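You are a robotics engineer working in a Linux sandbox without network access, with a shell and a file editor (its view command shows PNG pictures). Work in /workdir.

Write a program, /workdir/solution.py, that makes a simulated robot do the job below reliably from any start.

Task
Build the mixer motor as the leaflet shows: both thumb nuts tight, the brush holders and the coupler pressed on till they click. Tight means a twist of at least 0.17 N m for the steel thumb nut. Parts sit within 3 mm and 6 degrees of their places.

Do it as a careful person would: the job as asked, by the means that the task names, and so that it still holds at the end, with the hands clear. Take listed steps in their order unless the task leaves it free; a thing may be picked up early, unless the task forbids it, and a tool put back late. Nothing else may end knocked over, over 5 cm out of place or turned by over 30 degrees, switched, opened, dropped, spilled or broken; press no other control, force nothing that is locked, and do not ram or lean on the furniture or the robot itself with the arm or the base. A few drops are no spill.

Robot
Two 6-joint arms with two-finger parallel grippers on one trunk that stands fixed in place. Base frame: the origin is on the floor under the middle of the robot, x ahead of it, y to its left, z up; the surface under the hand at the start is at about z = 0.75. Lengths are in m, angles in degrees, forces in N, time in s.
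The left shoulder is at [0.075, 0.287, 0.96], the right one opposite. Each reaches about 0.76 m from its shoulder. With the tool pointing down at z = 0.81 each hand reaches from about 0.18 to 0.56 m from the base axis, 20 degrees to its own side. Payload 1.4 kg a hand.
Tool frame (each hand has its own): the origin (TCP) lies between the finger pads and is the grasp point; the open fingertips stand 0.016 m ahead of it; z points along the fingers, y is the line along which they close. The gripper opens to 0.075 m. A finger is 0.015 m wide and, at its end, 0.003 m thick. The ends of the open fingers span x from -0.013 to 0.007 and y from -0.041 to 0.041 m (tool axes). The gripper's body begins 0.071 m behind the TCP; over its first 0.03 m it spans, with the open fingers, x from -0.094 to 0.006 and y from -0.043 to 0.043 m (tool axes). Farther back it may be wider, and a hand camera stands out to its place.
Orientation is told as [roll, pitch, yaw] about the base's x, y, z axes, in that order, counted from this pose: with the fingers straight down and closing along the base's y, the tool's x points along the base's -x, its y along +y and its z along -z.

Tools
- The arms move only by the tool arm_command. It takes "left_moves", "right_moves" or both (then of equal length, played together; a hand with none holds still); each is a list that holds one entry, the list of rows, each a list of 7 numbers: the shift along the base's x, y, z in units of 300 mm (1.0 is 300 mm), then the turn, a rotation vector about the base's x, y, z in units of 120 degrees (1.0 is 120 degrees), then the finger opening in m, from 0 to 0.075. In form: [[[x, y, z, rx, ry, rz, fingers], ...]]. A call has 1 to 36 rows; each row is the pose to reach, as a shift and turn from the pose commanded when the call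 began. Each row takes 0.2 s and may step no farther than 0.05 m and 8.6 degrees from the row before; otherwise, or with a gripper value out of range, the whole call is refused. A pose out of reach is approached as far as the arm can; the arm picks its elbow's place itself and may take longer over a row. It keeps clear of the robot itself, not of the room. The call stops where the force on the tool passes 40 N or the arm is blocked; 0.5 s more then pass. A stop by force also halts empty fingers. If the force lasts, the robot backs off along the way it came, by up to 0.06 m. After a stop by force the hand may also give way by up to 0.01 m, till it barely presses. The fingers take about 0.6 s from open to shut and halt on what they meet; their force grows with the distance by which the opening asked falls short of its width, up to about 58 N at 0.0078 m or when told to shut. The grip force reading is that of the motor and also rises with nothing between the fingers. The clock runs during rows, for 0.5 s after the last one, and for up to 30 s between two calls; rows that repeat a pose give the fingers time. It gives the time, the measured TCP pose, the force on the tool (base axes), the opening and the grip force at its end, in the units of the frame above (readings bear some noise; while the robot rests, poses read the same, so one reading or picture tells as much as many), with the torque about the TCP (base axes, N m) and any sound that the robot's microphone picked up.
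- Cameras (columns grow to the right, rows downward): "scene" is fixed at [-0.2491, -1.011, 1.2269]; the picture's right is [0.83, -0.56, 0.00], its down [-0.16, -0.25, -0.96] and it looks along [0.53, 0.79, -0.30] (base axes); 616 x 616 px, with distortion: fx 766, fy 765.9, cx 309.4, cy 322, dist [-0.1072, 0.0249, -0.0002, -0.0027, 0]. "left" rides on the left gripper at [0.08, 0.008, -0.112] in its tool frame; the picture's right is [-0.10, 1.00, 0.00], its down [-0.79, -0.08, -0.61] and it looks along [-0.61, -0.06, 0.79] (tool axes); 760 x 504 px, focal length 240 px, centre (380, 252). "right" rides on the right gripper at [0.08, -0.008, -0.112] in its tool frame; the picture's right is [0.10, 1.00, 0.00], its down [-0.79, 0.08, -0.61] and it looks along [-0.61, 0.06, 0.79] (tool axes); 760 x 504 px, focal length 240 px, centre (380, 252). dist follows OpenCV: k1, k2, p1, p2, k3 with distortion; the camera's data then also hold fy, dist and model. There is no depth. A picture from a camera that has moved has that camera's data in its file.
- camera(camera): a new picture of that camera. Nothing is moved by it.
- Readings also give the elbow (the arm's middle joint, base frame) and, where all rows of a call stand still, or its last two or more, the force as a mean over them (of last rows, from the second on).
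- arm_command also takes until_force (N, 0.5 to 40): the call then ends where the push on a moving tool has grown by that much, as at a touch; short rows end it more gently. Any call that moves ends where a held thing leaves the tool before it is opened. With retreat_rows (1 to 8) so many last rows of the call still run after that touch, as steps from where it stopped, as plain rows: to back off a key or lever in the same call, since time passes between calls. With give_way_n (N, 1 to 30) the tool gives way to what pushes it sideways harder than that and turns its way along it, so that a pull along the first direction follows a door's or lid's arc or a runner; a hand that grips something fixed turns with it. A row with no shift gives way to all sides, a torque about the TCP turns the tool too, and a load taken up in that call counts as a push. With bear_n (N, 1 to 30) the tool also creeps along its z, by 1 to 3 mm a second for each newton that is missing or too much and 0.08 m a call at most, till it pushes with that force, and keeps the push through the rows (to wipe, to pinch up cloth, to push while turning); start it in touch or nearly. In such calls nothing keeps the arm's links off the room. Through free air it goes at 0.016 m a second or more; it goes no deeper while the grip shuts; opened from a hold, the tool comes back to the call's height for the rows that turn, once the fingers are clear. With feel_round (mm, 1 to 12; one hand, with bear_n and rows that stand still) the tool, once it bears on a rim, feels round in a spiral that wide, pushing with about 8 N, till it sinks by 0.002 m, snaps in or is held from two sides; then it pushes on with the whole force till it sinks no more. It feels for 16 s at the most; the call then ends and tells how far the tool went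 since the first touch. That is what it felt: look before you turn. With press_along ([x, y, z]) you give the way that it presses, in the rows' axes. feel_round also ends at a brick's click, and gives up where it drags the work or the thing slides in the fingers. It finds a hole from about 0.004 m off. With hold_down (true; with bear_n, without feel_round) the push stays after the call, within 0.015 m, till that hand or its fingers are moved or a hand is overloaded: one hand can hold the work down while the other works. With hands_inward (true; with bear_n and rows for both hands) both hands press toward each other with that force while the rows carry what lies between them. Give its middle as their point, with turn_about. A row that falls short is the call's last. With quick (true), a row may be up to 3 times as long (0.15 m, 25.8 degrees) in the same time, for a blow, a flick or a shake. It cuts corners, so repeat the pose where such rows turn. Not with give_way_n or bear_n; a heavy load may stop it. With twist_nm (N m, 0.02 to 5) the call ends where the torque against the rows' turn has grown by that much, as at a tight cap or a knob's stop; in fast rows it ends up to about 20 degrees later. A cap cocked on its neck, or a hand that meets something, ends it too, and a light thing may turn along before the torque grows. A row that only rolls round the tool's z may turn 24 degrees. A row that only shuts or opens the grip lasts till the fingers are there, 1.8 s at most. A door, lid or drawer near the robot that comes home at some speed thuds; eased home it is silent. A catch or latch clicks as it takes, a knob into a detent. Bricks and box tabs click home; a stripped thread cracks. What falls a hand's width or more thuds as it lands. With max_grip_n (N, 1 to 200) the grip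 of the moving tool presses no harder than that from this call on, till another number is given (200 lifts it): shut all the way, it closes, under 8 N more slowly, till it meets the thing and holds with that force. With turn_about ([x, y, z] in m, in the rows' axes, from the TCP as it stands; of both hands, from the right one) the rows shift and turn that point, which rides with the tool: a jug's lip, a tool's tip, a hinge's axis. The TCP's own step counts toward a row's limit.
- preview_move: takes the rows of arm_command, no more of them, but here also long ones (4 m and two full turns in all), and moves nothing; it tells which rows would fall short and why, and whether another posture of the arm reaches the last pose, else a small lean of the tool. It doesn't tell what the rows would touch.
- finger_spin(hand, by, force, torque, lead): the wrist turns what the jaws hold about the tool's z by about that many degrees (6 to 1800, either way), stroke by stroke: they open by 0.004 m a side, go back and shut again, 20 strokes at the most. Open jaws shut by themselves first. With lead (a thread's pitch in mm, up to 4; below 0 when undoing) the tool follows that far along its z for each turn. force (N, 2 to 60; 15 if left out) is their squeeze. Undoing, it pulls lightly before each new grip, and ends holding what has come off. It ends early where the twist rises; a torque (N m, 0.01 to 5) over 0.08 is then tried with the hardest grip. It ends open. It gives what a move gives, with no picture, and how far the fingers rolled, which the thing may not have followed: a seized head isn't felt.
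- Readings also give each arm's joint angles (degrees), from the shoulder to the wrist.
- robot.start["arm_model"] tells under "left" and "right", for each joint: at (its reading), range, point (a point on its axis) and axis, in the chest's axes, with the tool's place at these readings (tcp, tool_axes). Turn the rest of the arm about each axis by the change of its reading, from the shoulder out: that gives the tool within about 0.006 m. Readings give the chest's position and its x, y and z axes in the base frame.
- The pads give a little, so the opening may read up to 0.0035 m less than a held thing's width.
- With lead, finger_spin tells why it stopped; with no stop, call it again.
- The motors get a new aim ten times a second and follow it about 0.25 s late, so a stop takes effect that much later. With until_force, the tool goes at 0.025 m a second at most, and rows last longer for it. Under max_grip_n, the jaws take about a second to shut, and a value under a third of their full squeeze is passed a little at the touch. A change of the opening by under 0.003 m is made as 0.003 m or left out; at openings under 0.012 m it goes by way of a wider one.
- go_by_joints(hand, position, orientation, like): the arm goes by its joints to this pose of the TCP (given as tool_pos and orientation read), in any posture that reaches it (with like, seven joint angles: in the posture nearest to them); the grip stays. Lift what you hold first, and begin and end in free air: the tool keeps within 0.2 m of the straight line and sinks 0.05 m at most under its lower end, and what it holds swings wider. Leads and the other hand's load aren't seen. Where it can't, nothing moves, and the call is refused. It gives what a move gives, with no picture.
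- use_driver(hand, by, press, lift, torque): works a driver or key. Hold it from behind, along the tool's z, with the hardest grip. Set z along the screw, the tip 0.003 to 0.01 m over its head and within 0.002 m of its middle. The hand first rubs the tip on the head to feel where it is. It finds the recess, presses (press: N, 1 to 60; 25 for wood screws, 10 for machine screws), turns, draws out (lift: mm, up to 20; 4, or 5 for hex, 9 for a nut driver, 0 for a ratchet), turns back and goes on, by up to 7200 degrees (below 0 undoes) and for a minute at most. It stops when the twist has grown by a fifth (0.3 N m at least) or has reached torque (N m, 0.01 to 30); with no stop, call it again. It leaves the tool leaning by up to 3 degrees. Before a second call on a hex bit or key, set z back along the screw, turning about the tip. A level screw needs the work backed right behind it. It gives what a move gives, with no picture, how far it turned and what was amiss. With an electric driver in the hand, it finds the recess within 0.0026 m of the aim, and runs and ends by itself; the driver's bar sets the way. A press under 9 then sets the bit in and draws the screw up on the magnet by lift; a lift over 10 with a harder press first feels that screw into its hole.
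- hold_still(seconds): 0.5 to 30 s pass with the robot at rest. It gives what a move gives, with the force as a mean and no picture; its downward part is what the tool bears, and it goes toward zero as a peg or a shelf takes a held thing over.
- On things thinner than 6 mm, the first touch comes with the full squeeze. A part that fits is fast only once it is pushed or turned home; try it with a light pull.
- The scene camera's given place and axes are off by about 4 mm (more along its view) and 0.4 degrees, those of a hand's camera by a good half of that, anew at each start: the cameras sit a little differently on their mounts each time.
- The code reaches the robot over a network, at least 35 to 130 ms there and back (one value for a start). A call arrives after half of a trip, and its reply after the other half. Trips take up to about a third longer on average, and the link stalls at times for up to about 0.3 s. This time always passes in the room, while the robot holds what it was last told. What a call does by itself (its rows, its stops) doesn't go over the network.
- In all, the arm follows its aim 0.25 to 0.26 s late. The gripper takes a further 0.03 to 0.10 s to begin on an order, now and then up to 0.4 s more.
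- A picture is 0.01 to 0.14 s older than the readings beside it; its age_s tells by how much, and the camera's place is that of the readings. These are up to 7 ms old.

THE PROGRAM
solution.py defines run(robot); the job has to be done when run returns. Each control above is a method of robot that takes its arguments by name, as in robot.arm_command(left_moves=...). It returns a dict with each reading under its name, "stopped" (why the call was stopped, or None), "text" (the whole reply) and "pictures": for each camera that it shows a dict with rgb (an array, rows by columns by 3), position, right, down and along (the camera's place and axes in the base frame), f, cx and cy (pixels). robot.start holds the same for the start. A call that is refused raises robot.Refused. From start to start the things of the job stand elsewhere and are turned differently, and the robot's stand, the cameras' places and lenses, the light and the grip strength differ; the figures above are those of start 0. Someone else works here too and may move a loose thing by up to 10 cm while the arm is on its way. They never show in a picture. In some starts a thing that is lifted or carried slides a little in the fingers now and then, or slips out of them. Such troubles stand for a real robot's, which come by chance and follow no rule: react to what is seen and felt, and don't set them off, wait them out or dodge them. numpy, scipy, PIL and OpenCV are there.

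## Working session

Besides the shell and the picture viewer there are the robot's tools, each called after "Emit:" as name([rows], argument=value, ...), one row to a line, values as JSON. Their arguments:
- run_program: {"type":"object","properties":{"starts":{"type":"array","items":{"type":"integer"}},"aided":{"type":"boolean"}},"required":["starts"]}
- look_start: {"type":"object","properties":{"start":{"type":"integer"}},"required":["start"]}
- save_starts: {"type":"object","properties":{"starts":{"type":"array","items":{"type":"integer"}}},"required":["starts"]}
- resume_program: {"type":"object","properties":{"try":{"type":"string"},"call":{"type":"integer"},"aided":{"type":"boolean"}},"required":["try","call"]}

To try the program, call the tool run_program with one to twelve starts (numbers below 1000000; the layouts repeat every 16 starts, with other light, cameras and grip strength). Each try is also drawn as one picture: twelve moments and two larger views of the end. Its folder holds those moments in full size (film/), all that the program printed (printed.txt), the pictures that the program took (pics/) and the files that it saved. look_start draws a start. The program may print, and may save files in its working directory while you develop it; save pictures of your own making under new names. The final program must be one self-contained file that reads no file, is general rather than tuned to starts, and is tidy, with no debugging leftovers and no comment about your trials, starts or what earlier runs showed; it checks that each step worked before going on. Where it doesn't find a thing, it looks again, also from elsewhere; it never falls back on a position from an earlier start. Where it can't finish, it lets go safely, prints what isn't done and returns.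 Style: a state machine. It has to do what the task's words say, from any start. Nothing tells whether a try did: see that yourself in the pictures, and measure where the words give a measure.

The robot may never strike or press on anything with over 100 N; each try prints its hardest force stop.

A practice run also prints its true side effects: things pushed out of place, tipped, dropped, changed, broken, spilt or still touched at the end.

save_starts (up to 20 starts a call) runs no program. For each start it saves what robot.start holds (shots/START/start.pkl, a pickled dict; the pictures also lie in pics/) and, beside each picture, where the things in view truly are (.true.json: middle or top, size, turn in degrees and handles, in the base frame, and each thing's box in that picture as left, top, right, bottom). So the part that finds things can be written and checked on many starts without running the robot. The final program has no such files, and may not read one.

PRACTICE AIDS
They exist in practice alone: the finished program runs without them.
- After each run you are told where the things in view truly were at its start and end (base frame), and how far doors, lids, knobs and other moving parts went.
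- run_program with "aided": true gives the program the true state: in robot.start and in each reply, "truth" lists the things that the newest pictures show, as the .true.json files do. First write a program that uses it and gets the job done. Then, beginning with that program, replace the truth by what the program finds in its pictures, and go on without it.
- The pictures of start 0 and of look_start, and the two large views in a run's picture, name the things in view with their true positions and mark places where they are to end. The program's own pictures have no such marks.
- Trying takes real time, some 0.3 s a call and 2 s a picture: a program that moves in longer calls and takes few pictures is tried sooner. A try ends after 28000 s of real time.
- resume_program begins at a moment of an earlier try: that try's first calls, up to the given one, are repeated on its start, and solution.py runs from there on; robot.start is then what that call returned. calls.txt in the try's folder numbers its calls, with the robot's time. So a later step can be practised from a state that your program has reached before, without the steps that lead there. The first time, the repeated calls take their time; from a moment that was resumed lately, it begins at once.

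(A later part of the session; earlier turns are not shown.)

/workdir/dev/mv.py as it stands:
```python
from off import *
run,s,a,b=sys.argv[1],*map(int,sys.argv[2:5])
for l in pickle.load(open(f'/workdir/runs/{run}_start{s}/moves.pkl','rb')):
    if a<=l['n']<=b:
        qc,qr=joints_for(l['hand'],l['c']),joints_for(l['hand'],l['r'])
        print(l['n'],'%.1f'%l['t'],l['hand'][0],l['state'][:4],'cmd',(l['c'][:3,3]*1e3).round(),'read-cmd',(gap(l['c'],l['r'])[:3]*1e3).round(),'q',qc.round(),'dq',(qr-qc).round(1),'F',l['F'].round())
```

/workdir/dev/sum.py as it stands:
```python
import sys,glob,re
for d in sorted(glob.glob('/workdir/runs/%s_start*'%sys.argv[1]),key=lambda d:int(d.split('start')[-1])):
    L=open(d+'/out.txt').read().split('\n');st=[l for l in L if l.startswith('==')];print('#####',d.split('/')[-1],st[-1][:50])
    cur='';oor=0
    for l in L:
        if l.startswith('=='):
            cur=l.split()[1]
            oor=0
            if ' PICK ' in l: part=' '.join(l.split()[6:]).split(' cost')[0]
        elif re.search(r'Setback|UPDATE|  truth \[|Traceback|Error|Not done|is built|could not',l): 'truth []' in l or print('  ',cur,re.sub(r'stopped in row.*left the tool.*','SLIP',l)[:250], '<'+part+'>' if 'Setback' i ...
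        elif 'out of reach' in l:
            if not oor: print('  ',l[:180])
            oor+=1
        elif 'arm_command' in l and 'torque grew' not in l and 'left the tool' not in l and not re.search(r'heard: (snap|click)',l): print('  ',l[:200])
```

```bash
cd /workdir; sed -i "s/'left the tool' not in l and/'left the tool' not in l and '} None' not in l and/" dev/sum.py; python3 dev/sum.py 030 | cut -c1-260 | tail -n +19; echo; grep -n "==.*\(#4[5-9]\|#5[0-2]\)" runs/030_start56/out.txt | head -3; awk '/== #4[5-9][0-9]/{p=1} /== #551/{p=0} p' runs/030_start56/out.txt | cut -c1-250
```

```text
   #923 The motor is built. 
##### 030_start60 == #978 FINISH t=1485 real=2175 cpu=78 
      #424 arm_command {} stopped in row 8 (left hand): the arm was blocked; the commanded pose is now the measured one ['stops so far: 1', 'stopped in row 8 (left hand): the arm was blocked; the command
   #978 The motor is built. 
##### 030_start61 == #773 FINISH t=1316 real=1969 cpu=82 
   #374 Setback in PICK: the blue pillar is not where it was <blue pillar right pitch 16 pinch 0>
   #379    #391 UPDATE lost [] found [('blue pillar', array([ 0.46, -0.25,  0.76]), (0, 0))] missing [] 
   #773 The motor is built. 
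##### 030_start62 == #1063 FINISH t=1495 real=2278 cpu=79 
   #736 Setback in BRING: the right hand was stopped: SLIP <thumb nut right pitch 0 pinch 0>
   #739    #756 UPDATE lost [] found [('thumb nut', array([ 0.39, -0.19,  0.76]), (0, 0))] missing [] 
   #1063 The motor is built. 
##### 030_start63 == #738 FINISH t=1289 real=1949 cpu=106 
   #90 Setback in PICK: the bearing is not where it was <bearing right pitch -16 pinch 0>
   #95    #103 UPDATE lost [] found [('bearing', array([ 0.29, -0.08,  0.76]), (0, 0))] missing [] 
      #246 arm_command {} None ["right hand out of reach, approached as far as the arm can: row 3 (row 3: the arm would meet the robot's body; short by 0.003 m and 1.0 degrees)"]
      #255 arm_command {} stopped in row 1 (right hand): the force on the tool passed its limit at 42 N (the readings are from after the stop); the commanded pose is now the measured one ['stops so far: 
   #738 The motor is built. 

366:== #454 BRING t=655 real=805 cpu=71 
367:== #455 INSERT t=659 real=811 cpu=71 
385:== #466 RELEASE t=673 real=838 cpu=74 
== #454 BRING t=655 real=805 cpu=71 
== #455 INSERT t=659 real=811 cpu=71 
   #456 load match 0.39 shift [-0.05  0.46  0.61  0.02 -0.1   0.  ] truth-est [-1.41 -1.94 -0.32]
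   #456 motor match 0.42 shift [ 0.56  1.45 -0.23  0.07  0.29  0.32] part at [  1.85  -0.33 155.55]  bridge (-3.2 0.2 z0 154.5) t0 y-180
   #457 arrive miss [ 0.72 -0.79 -0.63 -0.11  0.15  0.12]
   #458 load match 0.40 shift [-0.07  0.05  0.03 -0.02 -0.19  0.  ] truth-est [-1.6  -2.19 -0.38]
   #458 motor match 0.42 shift [ 0.63  0.93 -0.06  0.09 -0.05  0.22] part at [  0.97  -0.63 148.67]  bridge (-1.9 0.7 z0 147.5) t0 y-180
   #459 work (0.002,) at [  0.06  -0.67 131.31] miss [ 0.26 -0.49  1.69 -0.35 -0.15  0.08] F [ 0.2 -0.5 -0.9]
   #460 load match 0.39 shift [ 0.14  0.04 -0.04  0.02  0.21 -0.03] truth-est [-1.36 -1.54 -0.04]
   #460 motor match 0.42 shift [-0.28 -0.72  0.1  -0.07  0.05 -0.06] part at [ -0.15  -1.16 131.24]  bridge (-0.6 1.3 z0 130.5) t0 y-180
   #461 work () at [ -0.34   0.05 114.2 ] miss [-0.32 -0.07 -1.2  -0.04  0.05  0.06] F [-0.2  0.  -0.1]
   #462 load match 0.40 shift [-0.1   0.07 -0.1   0.01 -0.34  0.13] truth-est [-0.96 -1.58 -0.12]
   #462 motor match 0.37 shift [-0.63 -0.57  0.18 -0.06  0.07 -0.18] part at [ -1.04  -0.25 114.14]  bridge (-0.0 0.0 z0 113.5) t0 y-180
   #463 work (0.002,) at [-0.29 -0.47 98.32] miss [-0.12 -0.47  1.69 -0.23 -0.11 -0.11] F [ 0.   0.3 -0.9]
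   #464 load match 0.42 shift [ 0.06  0.04 -0.08  0.06  0.16  0.07] truth-est [-1.15 -1.48 -0.37]
   #464 motor match 0.38 shift [-0.03 -0.04  0.39  0.1   0.03  0.11] part at [-0.28 -0.71 97.99]  bridge (-0.9 0.4 z0 97.5) t1 y-180
   #465 work (0.0, 0.005, 1) at [-1.23  0.29 92.33] miss [-1.2  -0.21 -2.33  0.04  0.15  0.1 ] F [ 0.1 -1.3  1.3]
   #466 load match 0.43 shift [-0.15 -0.    0.19 -0.03  0.16 -0.01] truth-est [-1.54 -0.99  0.46]
   #466 motor match 0.38 shift [ 0.58  0.15 -0.49 -0.07 -0.2   0.09] part at [-1.07  0.43 92.65]  bridge (-0.0 0.0 z0 92.5) t0 y-180
== #466 RELEASE t=673 real=838 cpu=74 
   #467 fingers 48.0 -> 48.1 0.1
   #469 motor match 0.41 shift [-0.19  0.57  0.26 -0.06 -0.02  0.1 ] part at None None
   #469 FITTED bridge 1 match 0.50 [0.35 0.69 1.81]  bridge (-0.0 0.0 z0 91.5) t0 y-180
   TRUTH frame [0.38, 0.03] 22.0 t0: bridge (-0.0 0.0 z0 91.5) t0 y-180
== #469 PLAN t=676 real=843 cpu=74 
== #469 PICK t=676 real=844 cpu=75 thumb nut left pitch 0 pinch 0 cost 7.0 (array([0.46, 0.2 , 0.76]), (0, 0)) -> (-40, 0, 99.6)
   #471 SEEN thumb nut match 0.59 shift [-0.66 -2.03  0.24  0.    0.01  5.38] truth-est [ 0.99  0.88 -0.31]
   #472 arrive miss [-0.62  0.46 -0.64  0.08  0.26  0.4 ]
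   #477 arrive miss [ 1.68 -0.28  1.37 -0.11 -0.35 -0.  ]
   #478 fingers 16.0 -> 23.3 57.2
   #478 TAKEN miss [ 1.38  0.3   0.92  0.13 -0.15  0.1 ] truth-est [1.04 0.73 0.69]
== #479 BRING t=690 real=856 cpu=75 
== #480 INSERT t=694 real=860 cpu=75 
   #481 load match 0.38 shift [-0.91  0.19 -1.08  0.02 -0.03  0.  ] truth-est [ 1.23  1.62 -0.49]
   #481 motor match 0.46 shift [-1.35 -1.56 -0.02  0.46  0.06 -0.32] part at [-42.32  -3.53 124.74]  nut (42.7 4.3 z0 124.0) t0 y158
   #485 arrive miss [-0.23  0.8  -1.2   0.06  0.21  0.07]
   #486 load match 0.41 shift [ 0.   -0.03 -0.07 -0.01  0.   -0.  ] truth-est [ 0.75  1.59 -1.  ]
   #486 motor match 0.40 shift [ 0.12 -0.03  0.13  0.03 -0.   -0.12] part at [-39.93   0.67 116.13]  nut (39.9 0.0 z0 115.0) t0 y158
   #487 work (0.002,) at [-40.81   0.33 106.12] miss [-0.67 -0.06 -6.12  0.31  0.66 -0.22] F [-0.5  1.   3.7]
   #488 load match 0.50 shift [-0.06  0.04 -0.01 -0.    0.3  -0.  ] truth-est [0.13 0.74 0.01]
   #488 motor match 0.35 shift [ 0.49  0.47 -0.3  -0.14 -0.06  0.53] part at [-40.18   1.17 106.43]  nut (39.9 0.0 z0 106.0) t0 y158
== #488 TIGHTEN t=702 real=881 cpu=76 
Setback in TIGHTEN: the left hand has no proper hold
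== #495 RECOVER t=719 real=933 cpu=76 
== #495 RELEASE t=719 real=933 cpu=76 
   #496 fingers 35.0 -> 35.4 0.4
   #498 motor match 0.40 shift [ 0.18  0.41  0.5   0.08 -0.04 -0.38] part at None None
   #498 FITTED thumb nut 1 match 0.43 [ 0.02 -0.01  6.59]  nut (39.9 0.0 z0 105.0) t0 y13
   TRUTH frame [0.38, 0.03] 22.0 t0: nut (39.9 0.0 z0 105.0) t0 y13
== #498 CHECK t=721 real=939 cpu=76 
   #511 UNSETTLED look 6
   #513 FITTED thumb nut 5 match 0.46 [-0.34  0.38  4.95]  nut (39.9 0.0 z0 105.0) t0 y13
== #513 REGRIP t=742 real=963 cpu=77 
   #517 UNSETTLED look 3
   #517 motor match 0.43 shift [ 0.38  0.45 -0.45  0.33 -0.17  0.11] part at None None
   #518 arrive miss [ 0.1  -0.09 -1.18  0.07 -0.17  0.15]
   #520 arrive miss [ 0.61  0.05 -0.3   0.1  -0.08  0.16]
   #521 fingers 16.0 -> 23.3 57.3
   #521 TAKEN miss [ 0.43 -0.04  0.1  -0.05  0.15 -0.04] truth-est [0.13 0.12 0.8 ]
== #521 INSERT t=752 real=977 cpu=78 
   #522 load match 0.58 shift [ 0.03  0.26 -0.17  0.01 -0.69  0.  ] truth-est [0.41 0.17 0.63]
   #522 motor match 0.34 shift [-0.53 -0.79 -0.26 -0.07 -0.12  0.06] part at [-40.74  -0.26 104.92]  nut (39.9 0.0 z0 105.0) t0 y13
== #522 TIGHTEN t=752 real=978 cpu=78 
Setback in TIGHTEN: the left hand has no proper hold
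== #529 RECOVER t=769 real=1029 cpu=78 
== #529 RELEASE t=769 real=1029 cpu=78 
   #530 fingers 35.0 -> 35.5 0.2
   #532 motor match 0.41 shift [-0.34  0.13  0.62  0.27  0.04 -0.3 ] part at None None
   #532 FITTED thumb nut 1 match 0.47 [-0.12 -0.14  6.04]  nut (39.9 0.0 z0 105.0) t0 y-139
   TRUTH frame [0.38, 0.03] 22.0 t0: nut (39.9 0.0 z0 105.0) t0 y-139
== #532 CHECK t=771 real=1035 cpu=78 
   #542 UNSETTLED look 3
   #544 FITTED thumb nut 5 match 0.42 [-0.34  0.2   3.81]  nut (39.9 0.0 z0 105.0) t0 y-139
== #544 REGRIP t=790 real=1059 cpu=79 
   #546 motor match 0.45 shift [ 0.31  0.37 -0.74  0.41 -0.26 -0.13] part at None None
   #547 arrive miss [ 0.02 -0.38 -1.19  0.07 -0.17 -0.07]
   #549 arrive miss [ 0.05  0.65 -0.93  0.21 -0.01 -0.06]
   #550 fingers 16.0 -> 23.1 57.2
   #550 TAKEN miss [-0.16 -0.14 -0.51  0.02  0.04 -0.06] truth-est [-0.12  0.9   1.65]
== #550 INSERT t=800 real=1070 cpu=79 
   #551 load match 0.48 shift [-0.59  0.2  -0.78  0.   -0.15 -0.  ] truth-est [-0.06  0.31  0.86]
   #551 motor match 0.36 shift [-0.44 -0.61  0.31 -0.13  0.05  0.07] part at [-41.09  -0.48 103.94]  nut (39.9 0.0 z0 105.0) t0 y-139
```

```bash
cd /workdir; cat src/i_hand.py; cat src/l_steps.py
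```

```text
# ---------------------------------------------------------------- moving a hand

ROW_UNITS = np.r_[np.full(3, 0.3), np.full(3, np.radians(120))]
ROW_TURN = np.radians(7)
MAX_ROWS = 36
MOTOR_STIFFNESS = np.array([78, 78, 78, 10, 10, 10])        # N m per radian
MOTOR_TURNS = np.eye(6)                                     # a motor that tilts its link tilts those beyond it too
MOTOR_TURNS[1, 2] = MOTOR_TURNS[1, 3] = MOTOR_TURNS[2, 3] = 1


class Setback(Exception):
    """Something did not go as meant; the job goes on from a fresh look."""


def rows_needed(step, pace):
    return np.maximum(length(step[..., :3]) / pace, length(step[..., 3:]) / ROW_TURN)


def straight(start, end, pace):
    """Poses, one a row, on the straight line to end."""
    step = gap(start, end)
    count = int(rows_needed(step, pace) * 0.999) + 1
    return nudged(start, step * np.arange(1, count + 1)[:, None] / count)


def swing(hand, start, end, pace):
    """Joint angles, one set a row, on the way between two postures; the ends are eased."""
    way = np.linspace(start, end, 41)
    tools = chain(hand, way)[0]
    effort = np.r_[0, np.cumsum(rows_needed(gap(tools[:-1], tools[1:]), pace) + 1e-6)]
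    marks = np.linspace(0, effort[-1], int(effort[-1] + 0.5) + 2)[1:]
    marks = np.insert(marks, -1, marks[-1] - marks[0] / 4)
    return start + np.interp(marks, effort, np.linspace(0, 1, 41))[:, None] * (end - start)


class Hand:
    """One arm: what it reads, what it was told, and what it holds."""

    def __init__(self, robot, name, calibrations):
        self.robot, self.name, self.calibrations = robot, name, calibrations
        self.clicks = 0
        self.note(robot.start)
        self.lens = carry(inverse(self.read), robot.start["pictures"][name]["position"])
        self.command, self.opening = self.read, min(self.width, WIDEST)
        self.lag = np.zeros(6)      # the command leads the reading by this step
        self.load = None            # the held thing, with its pose in the tool's axes
        self.gripped = None         # that pose when it was gripped or last slid

    def note(self, reply):
        turned = Rotation.from_euler("xyz", reply[f"{self.name}_orientation"], degrees=True)
        self.read = pose(turned.as_matrix() @ DOWN, reply[f"{self.name}_tool_pos"])
        self.joints = joints_for(self.name, self.read)
        self.width, self.force = reply[f"{self.name}_width"], np.array(reply[f"{self.name}_wrist_force"])
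        self.twist = reply[f"{self.name}_torque"][2]
        self.stopped, self.text = reply.get("stopped"), reply.get("text", "")
        self.listen(reply)

    def listen(self, reply):
        self.clicks += bool(re.search(r"^heard.*(snap|click)", reply.get("text", ""), re.MULTILINE))

    @property
    def calibration(self):
        return self.calibrations[self.name]

    @property
    def tool(self):
        """Where the tool truly is."""
        return self.calibration.tool_at(self.joints)

    @property
    def held(self):
        return Thing(self.load.kind, self.tool @ self.load.pose)

    @property
    def grips(self):
        """Whether something keeps the fingers from closing as far as they were told."""
        return self.width > self.opening + 3 * MM

    def as_read(self, T):
        return chain(self.name, self.calibration.joints_for(T))[0]

    def look(self):
        """A picture, taken once the hand has come to rest."""
        for _ in range(3):
            reply = self.robot.camera(camera=self.name)
            self.listen(reply)
            picture = reply["pictures"][self.name]
            if length(picture["position"] - carry(self.read, self.lens)) < MM:
                break
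            self.send(self.command[None])
        return View(picture, self.calibration, self.joints, float(np.clip(self.width, 0, WIDEST)))

    def send(self, commands, **options):
        """Plays commanded poses, one a row, and passes over a few that are out of reach. Tells whether it got through."""
        skips = 0
        while len(commands):
            commands = np.vstack([straight(a, b, 0.049) for a, b in zip([self.command, *commands], commands)])
            steps = gap(self.command, commands[:MAX_ROWS])
            count = max(1, np.cumprod(length(steps[:, 3:]) < np.radians(120)).sum())
            rows = np.c_[steps[:count] / ROW_UNITS, np.full(count, self.opening)]
            self.note(self.robot.arm_command(**{f"{self.name}_moves": [rows.tolist()]}, **options))
            short = re.search(r"out of reach.*?row (\d+)", self.text)
            self.command = commands[count - 1]
            if self.stopped or short:
                self.forget_command()
                skips += 1
            if self.stopped or skips > 6:
                return False
            commands = commands[int(short[1]) if short else count:]
        return True

    def forget_command(self):
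        """After a stop the robot takes the place it has reached as its command."""
        self.command, self.lag = self.read, np.zeros(6)

    def ease_off(self):
        """Takes the command back to the blocked hand. A hand that goes along was not blocked, but told otherwise."""
        self.send(self.read[None])
        self.lag = np.zeros(6)
        if not self.load and length(gap(self.read, self.command)[:3]) > 0.02:
            self.forget_command()

    def move_freely(self, commands):
        if not self.send(commands):
            raise Setback(f"the {self.name} hand was stopped: {self.stopped or 'out of reach'}")
        lead = gap(self.read, self.command)
        if length(gap(self.read, commands[-1])[:3]) > (0.05 if self.load else 0.03):
            self.ease_off()
            raise Setback(f"the {self.name} hand fell short")
        self.lag = self.lag + 0.4 * (lead - self.lag)

    def follow(self, postures, pace=0.04):
        """Goes through free air by way of these joint angles."""
        legs = zip([joints_for(self.name, self.command)] + postures, postures)
        self.move_freely(chain(self.name, np.vstack([swing(self.name, a, b, pace) for a, b in legs]))[0])

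    def aim(self, T):
        """The command that should bring the tool to T."""
        return nudged(self.as_read(T), self.lag)

    def glide(self, T, pace=0.015):
        self.move_freely(straight(self.command, self.aim(T), pace))

    def arrive(self, T, tolerance=MM, tries=4):
        """Glides to T until friction leaves the tool close enough."""
        for _ in range(tries):
            self.glide(T)
            if np.abs(gap(self.tool, T)[:3]).max() < tolerance:
                break

    def work_to(self, T, radius=0.0, pace=MM, linger=0):
        """Goes slowly toward T against whatever it meets, circling on the way to find a hole."""
        end = self.aim(T)
        way = np.array(list(straight(self.command, end, pace)) + [end] * linger)
        rows = np.arange(len(way))
        phase, size = 1.4 * rows, radius * np.minimum(1, rows[::-1] / 4)
        self.send(shifted(way, size[:, None] * np.c_[np.cos(phase), np.sin(phase), 0 * phase]))

    def drag(self, T):
        """Pulls what the fingers hold over the bench to T, leading by as much as its friction takes."""
        lead = 0.012 * unit(gap(self.tool, T)[:3] * [1, 1, 0])
        for _ in range(3):
            self.work_to(shifted(T, lead), pace=6 * MM)
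            miss = gap(self.tool, T)[:3] * [1, 1, 0]
            if length(miss) < 5 * MM:
                break
            lead += unit(miss) * min(length(miss), 0.012)
        self.work_to(self.tool, pace=6 * MM)

    def push(self, T, point, force):
        """Has the tool, held up at T, push straight down at point (in its axes), by aiming each motor past its place."""
        q = self.calibration.joints_for(T)
        heights = carry(chain(self.name, q + 0.01 * np.vstack([np.zeros(6), MOTOR_TURNS]))[0], point[None])[:, 0, 2]
        torques = -force * (heights[1:] - heights[0]) / np.radians(0.01)
        end = nudged(chain(self.name, q + np.degrees(torques / MOTOR_STIFFNESS) @ MOTOR_TURNS)[0], self.lag)
        return self.send(np.vstack([straight(self.command, end, 3.5 * MM), end[None]]))

    def set_fingers(self, opening):
        self.opening = float(np.clip(opening, 0, WIDEST))
        self.send(self.command[None])

    def grip(self, width):
        """Squeezes hard on something that should be this wide."""
        before = self.opening
        self.set_fingers(width - 9 * MM)
        if not self.grips or self.width > width + 3 * MM:
            self.set_fingers(before)
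            raise Setback(f"the {self.name} hand has no proper hold")


# ---------------------------------------------------------------- the leaflet's steps

@dataclass(eq=False)
class Step:
    kind: Kind
    seat: tuple             # where the part's origin belongs, in mm in the frame's axes
    gates: tuple            # its heights where it has to find a hole or a pin
    release: float = 0      # how far over the seat it may be let go
    bite: float = 4         # how far under the last gate it is known to be in
    finger_gap: float = RELEASE_GAP
    pitch: tuple = (0, np.inf)      # the tool's best pitch, and how much more or less does little harm

    @property
    def bottom(self):
        return self.seat[2] + self.release

    @property
    def top(self):
        """A height at which the part passes over the motor."""
        return max(self.gates[0], STUD_TOP) + 15

    def pose(self, height=None):
        x, y, z = self.seat
        return pose(position=np.array([x, y, z if height is None else height]) * MM)


SHAFT_TOP = 141
STAGES = [
    [Step(BEARING, (0, 0, 19), (24,), release=2.5, bite=1.3, finger_gap=2.5 * MM, pitch=(-16, 6))],
    [Step(HOLDER, (0, side * SOCKET_Y, 21), (30,), bite=0.8, finger_gap=3 * MM, pitch=(0, 12)) for side in (1, -1)],
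    [Step(BRASS, (side * STUD_X, 0, 14), (STUD_TOP,)) for side in (1, -1)],
    [Step(STATOR, (0, 0, 45.7), (STUD_TOP - 6.3,))],
    [Step(ARMATURE, (0, 0, 18), (80, 44, 29))],
    [Step(BLUE, (side * STUD_X, 0, 72), (STUD_TOP,)) for side in (1, -1)],
    [Step(BRIDGE, (0, 0, 92), (SHAFT_TOP, STUD_TOP))],
    [Step(NUT, (side * STUD_X, 0, 99.6), (STUD_TOP,), release=3.4, bite=1, pitch=(0, 6)) for side in (1, -1)],
    [Step(BEARING, (0, 0, 100), (SHAFT_TOP, 105), release=2.5, bite=1.3)],
    [Step(FAN, (0, 0, 110), (SHAFT_TOP,))],
    [Step(COUPLER, (0, 0, 129), (SHAFT_TOP,), pitch=(-4, 12))],
]
CLICKING = (HOLDER, COUPLER)


def round_stud(seat, yaws, grasp):
    return seat @ pose(about("z", yaws)) @ grasp.tool


def longest_stroke(arm, seat, grasp, cloud):
    """The angles of the longest clockwise turn that the hand has room for round a nut's seat."""
    yaws = -np.arange(0, 720, 6.0)
    tools = round_stud(seat, yaws, grasp)
    free = joint_room(arm.rough_joints(tools)) > 9
    if free.any():
        free[free] = bulk_at(35).clearance(tools[free], cloud[cloud[:, 2] > BENCH + STUD_TOP * MM]) > 3 * MM
    return max((part[1:] for part in np.split(yaws, np.flatnonzero(~free))), key=len)


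def seat_of(step, world, cloud):
    part = Thing(step.kind, world.motor.pose @ step.pose(step.bottom))
    seat = Placement(part, world, cloud, (step.top - step.bottom) * MM, step.finger_gap, 0.5 * MM)
    seat.step = step
    seat.costs += [((grasp.pitch - step.pitch[0]) / step.pitch[1]) ** 2 for grasp in seat.grasps]
    for (i, hand), (j, grasp) in product(enumerate(SIDES), enumerate(seat.grasps)) if step.kind is NUT else ():
        fit = abs(grasp.pitch) <= 32 and not grasp.pinch.tip
        stroke = longest_stroke(world.arms[hand], world.motor.pose @ step.pose(), grasp, cloud) if fit else []
        seat.costs[i, :, j] += 200 / len(stroke) if len(stroke) > 6 else np.inf
    return seat


def plan_toward(steps, source, world):
    """The next carry on the cheapest way from source to the seat of one of the steps."""
    cloud = world.cloud(source.thing)
    return plan_move(source, [seat_of(step, world, cloud) for step in steps], lambda: stops_for(source.thing, world))


def plan_step(steps, parts, world):
    """The cheapest next carry of one of the parts."""
    for sources in zip(*(ways_to_take(part, world) for part in parts)):
        moves = [move for move in (plan_toward(steps, source, world) for source in sources) if move]
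        if moves:
            return min(moves, key=lambda move: move.cost)
    return None


def plan_room(steps, part, world):
    """A carry that takes away a neighbour which keeps the part from its seat."""
    crowded_spots = np.array([part.middle[:2], world.motor.middle[:2]])
    reserved = np.vstack([ring(radius, 12, spot) for spot in crowded_spots for radius in (0.03, 0.07)])
    distances = {other: (length(crowded_spots - other.middle[:2]) - [0, 0.04]).min()
                 for other in world.things if other is not part and other.kind is not BOARD}
    roomier = copy(world)
    for other in sorted(distances, key=distances.get)[:4]:
        move = clear_away(other, world, [reserved])
        if move:
            roomier.things = [thing for thing in roomier.things if thing is not other]
            if plan_step(steps, [part], roomier):
                return move
    return None


# ---------------------------------------------------------------- bringing the frame within easy reach

PLATE = np.array([65, 45]) * MM
HAULS = steps_grid(either_way(270, 15), either_way(270, 15), [0], [0], [0], [0, -24, 24])


@dataclass
class Haul:
    """Sliding the frame over the bench by one of its sockets."""
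    hand: str
    tool: np.ndarray
    goal: np.ndarray            # the frame's pose after it
    clearing: Move | None       # a carry that has to clear the way before


def stand_cost(frames, world):
    """How awkward it is to build the motor with the frame at each of these poses."""
    roots = np.array([arm_root(hand)[:2] for hand in SIDES])
    studs = carry(frames, np.array([[STUD_X, 0, 0], [-STUD_X, 0, 0]]) * MM)[..., None, :2]
    middles = frames[:, :2, 3]
    reach = length(middles[:, None] - roots)
    cost = excess(length(studs - roots).min(-1).max(-1), 0.44, 0.01) + excess(reach, 0.46, 0.09).sum(-1)
    cost += excess(16, room_for_first_bearing(frames, world), 3)
    for armature in (thing.middle[:2] for thing in world.things if thing.kind is ARMATURE):
        cost += excess(reach[:, np.argmin(length(armature - roots))], 0.46, 0.04) + excess(0.13, length(middles - armature), 0.02)
    walls = np.vstack([world.clutter, world.guard])[:, :2]
    return cost + excess(0.15, cKDTree(walls).query(middles)[0], 0.025) + excess(0.34, middles[:, 0], 0.025)


def excess(value, limit, unit):
    return (np.maximum(value - limit, 0) / unit) ** 2


def room_for_first_bearing(frames, world):
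    """The joint room of the better hand. The fingers only fit between the sockets, and leaning away from the studs."""
    step = STAGES[0][0]
    grasp = Grasp(PINCHES[step.kind][0], step.pitch[0])
    tools = frames @ np.array([step.pose(height) @ pose(about("z", [[90], [-90]])) for height in (step.bottom, step.top)])
    return np.max([joint_room(arm.rough_joints(tools @ grasp.tool)).min(0) for arm in world.arms.values()], (0, 1))


def off_plate(frames, points):
    """For each pose of the frame, how near its plate is to the points."""
    points = np.unique((points * [1, 1, 0] / 0.004).round(), axis=0) * 0.004
    return length(np.maximum(np.abs(carry(inverse(frames), points)[..., :2]) - PLATE, 0)).min(-1)


def plan_haul(world):
    """The haul that is most worth its while, if any is."""
    frame = world.motor.pose
    corners = carry(nudged(frame, HAULS), np.c_[rectangle(*PLATE), np.zeros(4)])[..., :2]
    hauls = HAULS[(world.inland(corners).min(1) > -0.005) & (length(HAULS[:, :3]) < 0.28)]
    staying = stand_cost(frame[None], world)[0]
    cost = stand_cost(nudged(frame, hauls), world) + 3 + hauls[:, 5] ** 2 + 10 * length(hauls[:, :3])
    ways = [nudged(frame, share * hauls[cost < staying]) for share in np.linspace(0, 1, 9)] if cost.min() < staying else []
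    cost, blocks = cost[cost < staying], {}
    for thing in world.things if ways else ():
        blocks[thing] = np.min([off_plate(way, thing.skin) for way in ways], 0) < (0.012 if thing.kind is BOARD else 0.02)
        cost[blocks[thing]] += np.inf if thing.kind in (BOARD, ARMATURE) else 1 + (thing.kind.radius / 0.025) ** 2
    for _ in range(30):
        if not (cost < staying).any():
            return None
        best = np.argmin(cost)
        cost[best] = np.inf
        blockers = [thing for thing in world.things if blocks[thing][best]]
        way = np.array([frames[best] for frames in ways[::2]])
        hand, tool = haul_grasp(way, world, world.cloud(world.motor, *blockers))
        if hand is None:
            continue
        swept = carry(way, np.insert(spots_in([-PLATE, PLATE], 0.015), 2, 0, axis=1))[..., :2].reshape(-1, 2)
        largest = max(blockers, key=lambda thing: thing.kind.radius, default=None)
        clearing = largest and clear_away(largest, world, [swept])
        if clearing or not largest:
            return Haul(hand, tool, way[-1], clearing)
        cost[blocks[largest]] = np.inf
    return None


def haul_grasp(way, world, cloud):
    """The hand, and its first tool pose, that best keeps hold of a socket through these poses of the frame."""
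    skin = FRAME.shape.skin
    skin = skin[(np.abs(skin[:, 1]) < 15 * MM) | (skin[:, 2] < 13.5 * MM)]
    stands = [Placement(Thing(FRAME, T), world, np.vstack([cloud, carry(T, skin)]), 0.03, RELEASE_GAP, 2 * MM).check()
              for T in way]
    costs = sum(stand.costs for stand in stands)
    hand, *grasp = np.unravel_index(np.argmin(costs), costs.shape)
    return list(SIDES)[hand] if np.isfinite(costs.min()) else None, stands[0].tools[tuple(grasp)]


# ---------------------------------------------------------------- places to look from

# x, y (to the hand's own side), yaw, pitch and lean of the tool for a look round the whole bench
SURVEY = [(0.30, 0.34, 0, 0, 0), (0.45, 0.36, 0, 25, 0), (0.42, 0.44, -75, 5, 0), (0.36, 0.26, 0, 5, 25),
          (0.43, 0.26, -85, 0, 0), (0.45, 0.20, 0, 25, 0), (0.41, 0.08, -95, 5, 10), (0.43, 0.03, -10, 25, 0),
          (0.30, 0.08, -20, 0, 0), (0.38, 0.13, 55, 5, -10), (0.43, 0.30, 75, 0, -10), (0.36, 0.30, 10, 10, -25)]
# outward and sideways shift, yaw and pitch of the tool for a look round one place
CLOSE_UP = [(-0.09, 0, 0, 0), (-0.02, 0.09, -50, 0), (0.04, 0.04, 30, 15), (0.04, -0.04, -30, 15), (-0.02, -0.09, 50, 0)]


def survey_pose(hand, x, y, yaw, pitch, lean, height):
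    side = SIDES[hand]
    return pose(tool_axes(side * yaw, pitch, side * lean), [x, side * y, height])


def parking(hand):
    return survey_pose(hand, 0.24, 0.45, 30, 0, 0, 1.0)


def lifted(arm, T, height):
    return arm.tool_at(raised(arm.hand, arm.joints_for(T), height))


def close_ups(arms, place, height):
    """The hand of the nearest arm, with tool poses that show the place from several sides."""
    arm = min(arms, key=lambda arm: length(place - arm_root(arm.hand)))
    bearing = angle(*(place - arm_root(arm.hand))[1::-1])
    for out, aside, yaw, pitch in CLOSE_UP:
        T = pose(tool_axes(bearing + yaw, pitch), np.append(place[:2], height) + about("z", bearing) @ [out, aside, 0])
        yield arm.hand, lifted(arm, T, height)
```

```bash
cd /workdir; python3 dev/mv.py 030 56 486 496 | cut -c1-250; sed -n 1,400p runs/030_start56/calls.txt | grep -n "^ *\(48[8-9]\|49[0-5]\)" | cut -c1-200; awk '/== #2[2-9][0-9]/{p=1} /== #3[0-9][0-9]/{p=0} p' runs/030_start63/out.txt | cut -c1-330 | head -90
```

```text
487 701.9 l INSE cmd [418.  46. 864.] read-cmd [ 1. -0.  9.] q [-31.  50. -13.  -2.   2. 107.] dq [-0.   1.1  1.3  0.8  0.   0.2] F [-0.  1.  4.]
490 709.0 l TIGH cmd [419.  49. 876.] read-cmd [-0.  2.  1.] q [-40.  40.  -4.  -2.   2. -51.] dq [ 0.2 -0.   0.1 -0.3  0.1  0.3] F [-4.  4.  0.]
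491 710.4 l TIGH cmd [419.  49. 876.] read-cmd [0. 3. 1.] q [-40.  40.  -4.  -2.   2. -51.] dq [ 0.3  0.   0.1 -0.3  0.1  0.4] F [0. 0. 0.]
493 717.3 l TIGH cmd [419.  49. 865.] read-cmd [-1.  7. -2.] q [-30.  51. -13.  -2.   2. 107.] dq [ 0.3 -0.4 -0.1 -1.4  1.3 -0.4] F [0. 2. 0.]
494 718.3 l TIGH cmd [419.  49. 865.] read-cmd [ 3. 13. -2.] q [-30.  51. -13.  -2.   2. 107.] dq [ 0.8  0.1 -0.3 -0.9  2.3  0.2] F [ 0.  3. -0.]
495 719.3 l TIGH cmd [419.  49. 865.] read-cmd [ 1.  8. -1.] q [-30.  51. -13.  -2.   2. 107.] dq [ 0.5  0.   0.  -0.9  1.2 -0.1] F [-1.  2. -0.]
496 720.0 l RELE cmd [419.  49. 865.] read-cmd [ 0.  8. -1.] q [-30.  51. -13.  -2.   2. 107.] dq [ 0.5  0.  -0.  -0.9  1.2 -0.1] F [-1.  2.  0.]
== #223 PLAN t=370 real=383 cpu=66 
== #223 PICK t=370 real=383 cpu=66 brush holder right pitch 0 pinch 0 cost 1.0 (array([0.28, 0.05, 0.76]), (0, 0)) -> (0, 28, 21)
   #227 SEEN brush holder match 0.61 shift [ 0.16  0.65  1.16  0.   -0.03  0.23] truth-est [-1.16 -0.1  -0.56]
   #228 arrive miss [-0.9   0.76 -1.4  -0.21  0.23  0.14]
   #230 arrive miss [ 0.28  0.35 -0.45 -0.01  0.13  0.04]
   #231 fingers 6.6 -> 15.0 55.0
   #231 TAKEN miss [ 0.57  0.74 -0.17  0.07 -0.08  0.05] truth-est [-1.15 -1.33  0.44]
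== #232 BRING t=386 real=397 cpu=66 
== #234 INSERT t=392 real=403 cpu=66 
   #235 load match 0.27 shift [ 0.6  -0.56  1.23 -0.12  0.8  -0.07] truth-est [ 0.41 -1.94  1.83]
   #235 motor match 0.64 shift [ 0.47  0.11 -0.81  0.19  0.06 -0.26] part at [  0.47  28.48 122.52]  holder (0.0 -26.9 z0 123.5) t3 y0; holder (0.1 28.3 z0 21.5) t0 y-180
   #237 arrive miss [-0.74 -0.1  -0.42 -0.04  0.18 -0.1 ]
   #238 load match 0.50 shift [-0.06 -0.07 -0.05  0.02 -0.29  0.  ] truth-est [-0.5  -1.53  1.89]
   #238 motor match 0.55 shift [ 0.64  0.15  0.58 -0.15 -0.07  0.16] part at [ 0.21 27.8  36.96]  holder (0.0 -26.9 z0 38.5) t2 y0; holder (0.1 28.3 z0 21.5) t0 y-180
   #239 work (0.002,) at [-0.95 28.34 28.41] miss [ 0.89  0.43 -6.41  0.1  -0.01  0.05] F [-1.  -0.9  6. ]
   #240 load match 0.47 shift [ 0.03  0.1  -0.03  0.02  0.09  0.01] truth-est [-0.25 -3.04  2.41]
   #240 motor match 0.51 shift [-0.24  0.83 -0.46  0.03  0.    0.29] part at [-1.36 27.6  28.89]  holder (2.2 -26.3 z0 30.5) t3 y0; holder (0.1 28.3 z0 21.5) t0 y-180
   #241 work (0.002, 0.002, 2) at [-1.47 27.42 28.12] miss [  0.7    1.22 -13.12   0.52   0.3    0.63] F [-2.5 -0.4 13.7]
   #242 push 9 at [-2.02 27.94 27.82] miss [ 1.38  1.21 -6.82  0.67  0.15  0.33] F [-1.9 -0.1 15.8]
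   #243 push 15 at [-2.33 28.34 27.32] miss [ 1.78  1.21 -6.32  0.6  -0.06  0.23] F [-2.1 -0.6 20.9]
   #244 push 21 at [-5.44 29.32 24.84] miss [ 4.4   2.7  -3.84  0.95 -0.4   0.12] F [ 0.3  0.1 27. ]
   #245 push 27 at [-6.76 29.99 22.85] miss [ 5.38  3.28 -1.85  0.88 -1.19 -0.08] F [ 0.  1. 31.]
   #246 arm_command {} None ["right hand out of reach, approached as far as the arm can: row 3 (row 3: the arm would meet the robot's body; short by 0.003 m and 1.0 degrees)"]
   #247 arm_command {} None ["right hand out of reach, approached as far as the arm can: row 1 (row 1: the arm would meet the robot's body; short by 0.036 m and 7.0 degrees)"]
   #248 arm_command {} None ["right hand out of reach, approached as far as the arm can: row 1 (row 1: the arm would meet the robot's body; short by 0.037 m and 7.0 degrees)"]
   #249 arm_command {} None ["right hand out of reach, approached as far as the arm can: row 1 (row 1: the arm would meet the robot's body; short by 0.038 m and 7.0 degrees)"]
   #250 arm_command {} None ["right hand out of reach, approached as far as the arm can: row 1 (row 1: the arm would meet the robot's body; short by 0.038 m and 7.0 degrees)"]
   #251 arm_command {} None ["right hand out of reach, approached as far as the arm can: row 1 (row 1: the arm would meet the robot's body; short by 0.037 m and 7.0 degrees)"]
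   #252 arm_command {} None ["right hand out of reach, approached as far as the arm can: row 1 (row 1: the arm would meet the robot's body; short by 0.034 m and 7.0 degrees)"]
   #252 push 33 at [-6.88 30.25 22.45] miss [ 5.65  3.2  -1.45  0.88 -1.18  0.32] F [-0.6 -0.3 33.7]
   #253 work () at [-6.82 30.03 21.26] miss [ 5.45  3.3  -1.8   0.88 -1.18  0.22] F [-4.8  0.  35.5]
   #254 load match 0.44 shift [-0.09 -0.07  0.03 -0.01  0.06 -0.02] truth-est [4.97 0.16 9.08]
   #254 motor match 0.25 shift [-4.75 -3.26  0.5  -0.24  0.53 -0.1 ] part at [-1.4  28.82 20.59]  holder (1.4 -27.0 z0 29.5) t4 y0; holder (0.1 28.3 z0 21.5) t0 y-180
== #254 RELEASE t=416 real=452 cpu=67 
   #255 arm_command {} stopped in row 1 (right hand): the force on the tool passed its limit at 42 N (the readings are from after the stop); the commanded pose is now the measured one ['stops so far: 1, the hardest at 42 N', 'stopped in row 1 (right hand): the force on the tool passed its limit at 42 N (the readings are from aft
   #255 fingers 21.6 -> 24.8 0.0
   #256 arm_command {} None ['stops so far: 1, the hardest at 42 N']
   #257 motor match 0.56 shift [ 4.27  2.71 -0.32  0.28 -0.49 -0.22] part at None None
   #257 FITTED brush holder 1 match 0.04 [-0.01 -0.04 10.77]  holder (39.0 -26.8 z0 10.5) t90 y-121; holder (0.1 28.3 z0 21.5) t0 y-180
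   TRUTH frame [0.319, -0.165] -132.0 t0: holder (39.0 -26.8 z0 10.5) t90 y-121; holder (0.1 28.3 z0 21.5) t0 y-180
== #257 PLAN t=418 real=458 cpu=67 
== #257 PICK t=418 real=465 cpu=74 brass pillar right pitch 0 pinch 0 cost 0.6 (array([ 0.38, -0.22,  0.77]), (0, 0)) -> (40, 0, 14)
   #258 arm_command {} None ['stops so far: 1, the hardest at 42 N']
   #259 SEEN brass pillar match 0.71 shift [ 0.97  0.03 -0.05  0.03 -0.02  0.  ] truth-est [-0.61 -0.8   0.03]
   #260 arm_command {} None ['stops so far: 1, the hardest at 42 N']
   #261 arm_command {} None ['stops so far: 1, the hardest at 42 N']
   #261 arrive miss [ 0.9  -0.09  1.12 -0.6   0.16 -0.1 ]
   #262 arm_command {} None ['stops so far: 1, the hardest at 42 N']
   #263 arm_command {} None ['stops so far: 1, the hardest at 42 N']
   #263 arrive miss [ 0.61  0.46  0.26 -0.21  0.05 -0.1 ]
   #264 arm_command {} None ['stops so far: 1, the hardest at 42 N']
   #264 fingers 5.0 -> 12.9 44.4
   #264 TAKEN miss [ 0.31 -0.12  0.46 -0.1   0.22 -0.1 ] truth-est [ 0.64 -0.94  0.03]
   #265 arm_command {} None ['stops so far: 1, the hardest at 42 N']
== #265 BRING t=437 real=481 cpu=74 
   #266 arm_command {} None ['stops so far: 1, the hardest at 42 N']
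== #266 INSERT t=440 real=484 cpu=74 
   #267 load match 0.73 shift [-0.48 -0.32 -0.26 -0.05 -0.18 -0.  ] truth-est [ 0.27 -1.12  0.31]
   #267 motor match 0.53 shift [ 0.16  0.08 -0.37 -0.09 -0.09  0.07] part at [ 38.59   2.76 118.66]  pillar (-38.4 -2.2 z0 118.0) t2 y-90
   #268 arm_command {} None ['stops so far: 1, the hardest at 42 N']
   #268 arrive miss [ 0.22  1.44  1.2   0.08  0.36 -0.08]
   #269 load match 0.73 shift [ 0.03  0.02 -0.01  0.02  0.02  0.  ] truth-est [ 1.16 -0.59  0.13]
   #269 motor match 0.55 shift [-0.44 -0.83  0.22 -0.03  0.03  0.04] part at [ 39.69  -0.78 113.62]  pillar (-40.3 1.4 z0 113.0) t0 y-90
   #270 arm_command {} None ['stops so far: 1, the hardest at 42 N']
   #270 work (0.002,) at [39.24 -0.08 98.56] miss [0.61 0.39 1.44 0.37 0.26 0.06] F [-0.9  0.3 -0.2]
   #271 load match 0.72 shift [-0.06  0.   -0.04  0.01 -0.1   0.  ] truth-est [-0.08  0.18 -0.85]
   #271 motor match 0.53 shift [ 0.62 -0.36  0.21  0.02  0.01 -0.08] part at [39.17  0.72 98.38]  pillar (-39.7 -0.8 z0 97.0) t0 y-90
   #272 arm_command {} None ['stops so far: 1, the hardest at 42 N']
   #272 work (0.0, 0.005, 1) at [40.41  0.31 14.81] miss [ 0.23 -0.68 -2.81  0.26  0.43  0.09] F [-0.2  0.2  1.2]
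   #273 load match 0.51 shift [ 0.07  0.25 -0.01  0.03  0.16  0.  ] truth-est [-0.07 -0.6  -0.28]
   #273 motor match 0.41 shift [ 0.19  0.39  0.55  0.08  0.05 -0.02] part at [39.94  0.48 14.25]  pillar (-40.4 -0.0 z0 14.0) t0 y-90
== #273 RELEASE t=450 real=506 cpu=75 
   #274 arm_command {} None ['stops so far: 1, the hardest at 42 N']
   #274 fingers 24.0 -> 23.8 0.0
   #275 arm_command {} None ['stops so far: 1, the hardest at 42 N']
   #276 motor match 0.48 shift [-0.2  -0.41  0.1  -0.25  0.02 -0.13] part at None None
   #276 FITTED brass pillar 1 match 0.25 [-0.11  0.18  1.11]  pillar (-40.4 -0.0 z0 14.0) t0 y-90
   TRUTH frame [0.319, -0.165] -132.0 t0: pillar (-40.4 -0.0 z0 14.0) t0 y-90
== #276 PLAN t=453 real=511 cpu=75 
== #276 PICK t=453 real=513 cpu=77 brass pillar right pitch 0 pinch 0 cost 0.6 (array([0.35, 0.04, 0.77]), (0, 0)) -> (-40, 0, 14)
   #277 arm_command {} None ['stops so far: 1, the hardest at 42 N']
   #278 SEEN brass pillar match 0.71 shift [ 1.62 -1.19  0.03  0.    0.    0.  ] truth-est [-0.66  0.19  0.01]
   #279 arm_command {} None ['stops so far: 1, the hardest at 42 N']
   #279 arrive miss [ 1.64 -1.29  0.54 -0.39  0.28  0.02]
   #280 arm_command {} None ['stops so far: 1, the hardest at 42 N']
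   #281 arm_command {} None ['stops so far: 1, the hardest at 42 N']
   #281 arrive miss [-0.31 -0.45 -0.81 -0.02  0.1   0.12]
   #282 arm_command {} None ['stops so far: 1, the hardest at 42 N']
   #282 fingers 5.0 -> 12.9 42.3
   #282 TAKEN miss [-0.63  0.42  0.17  0.   -0.2  -0.37] truth-est [-0.23 -0.39  0.01]
```

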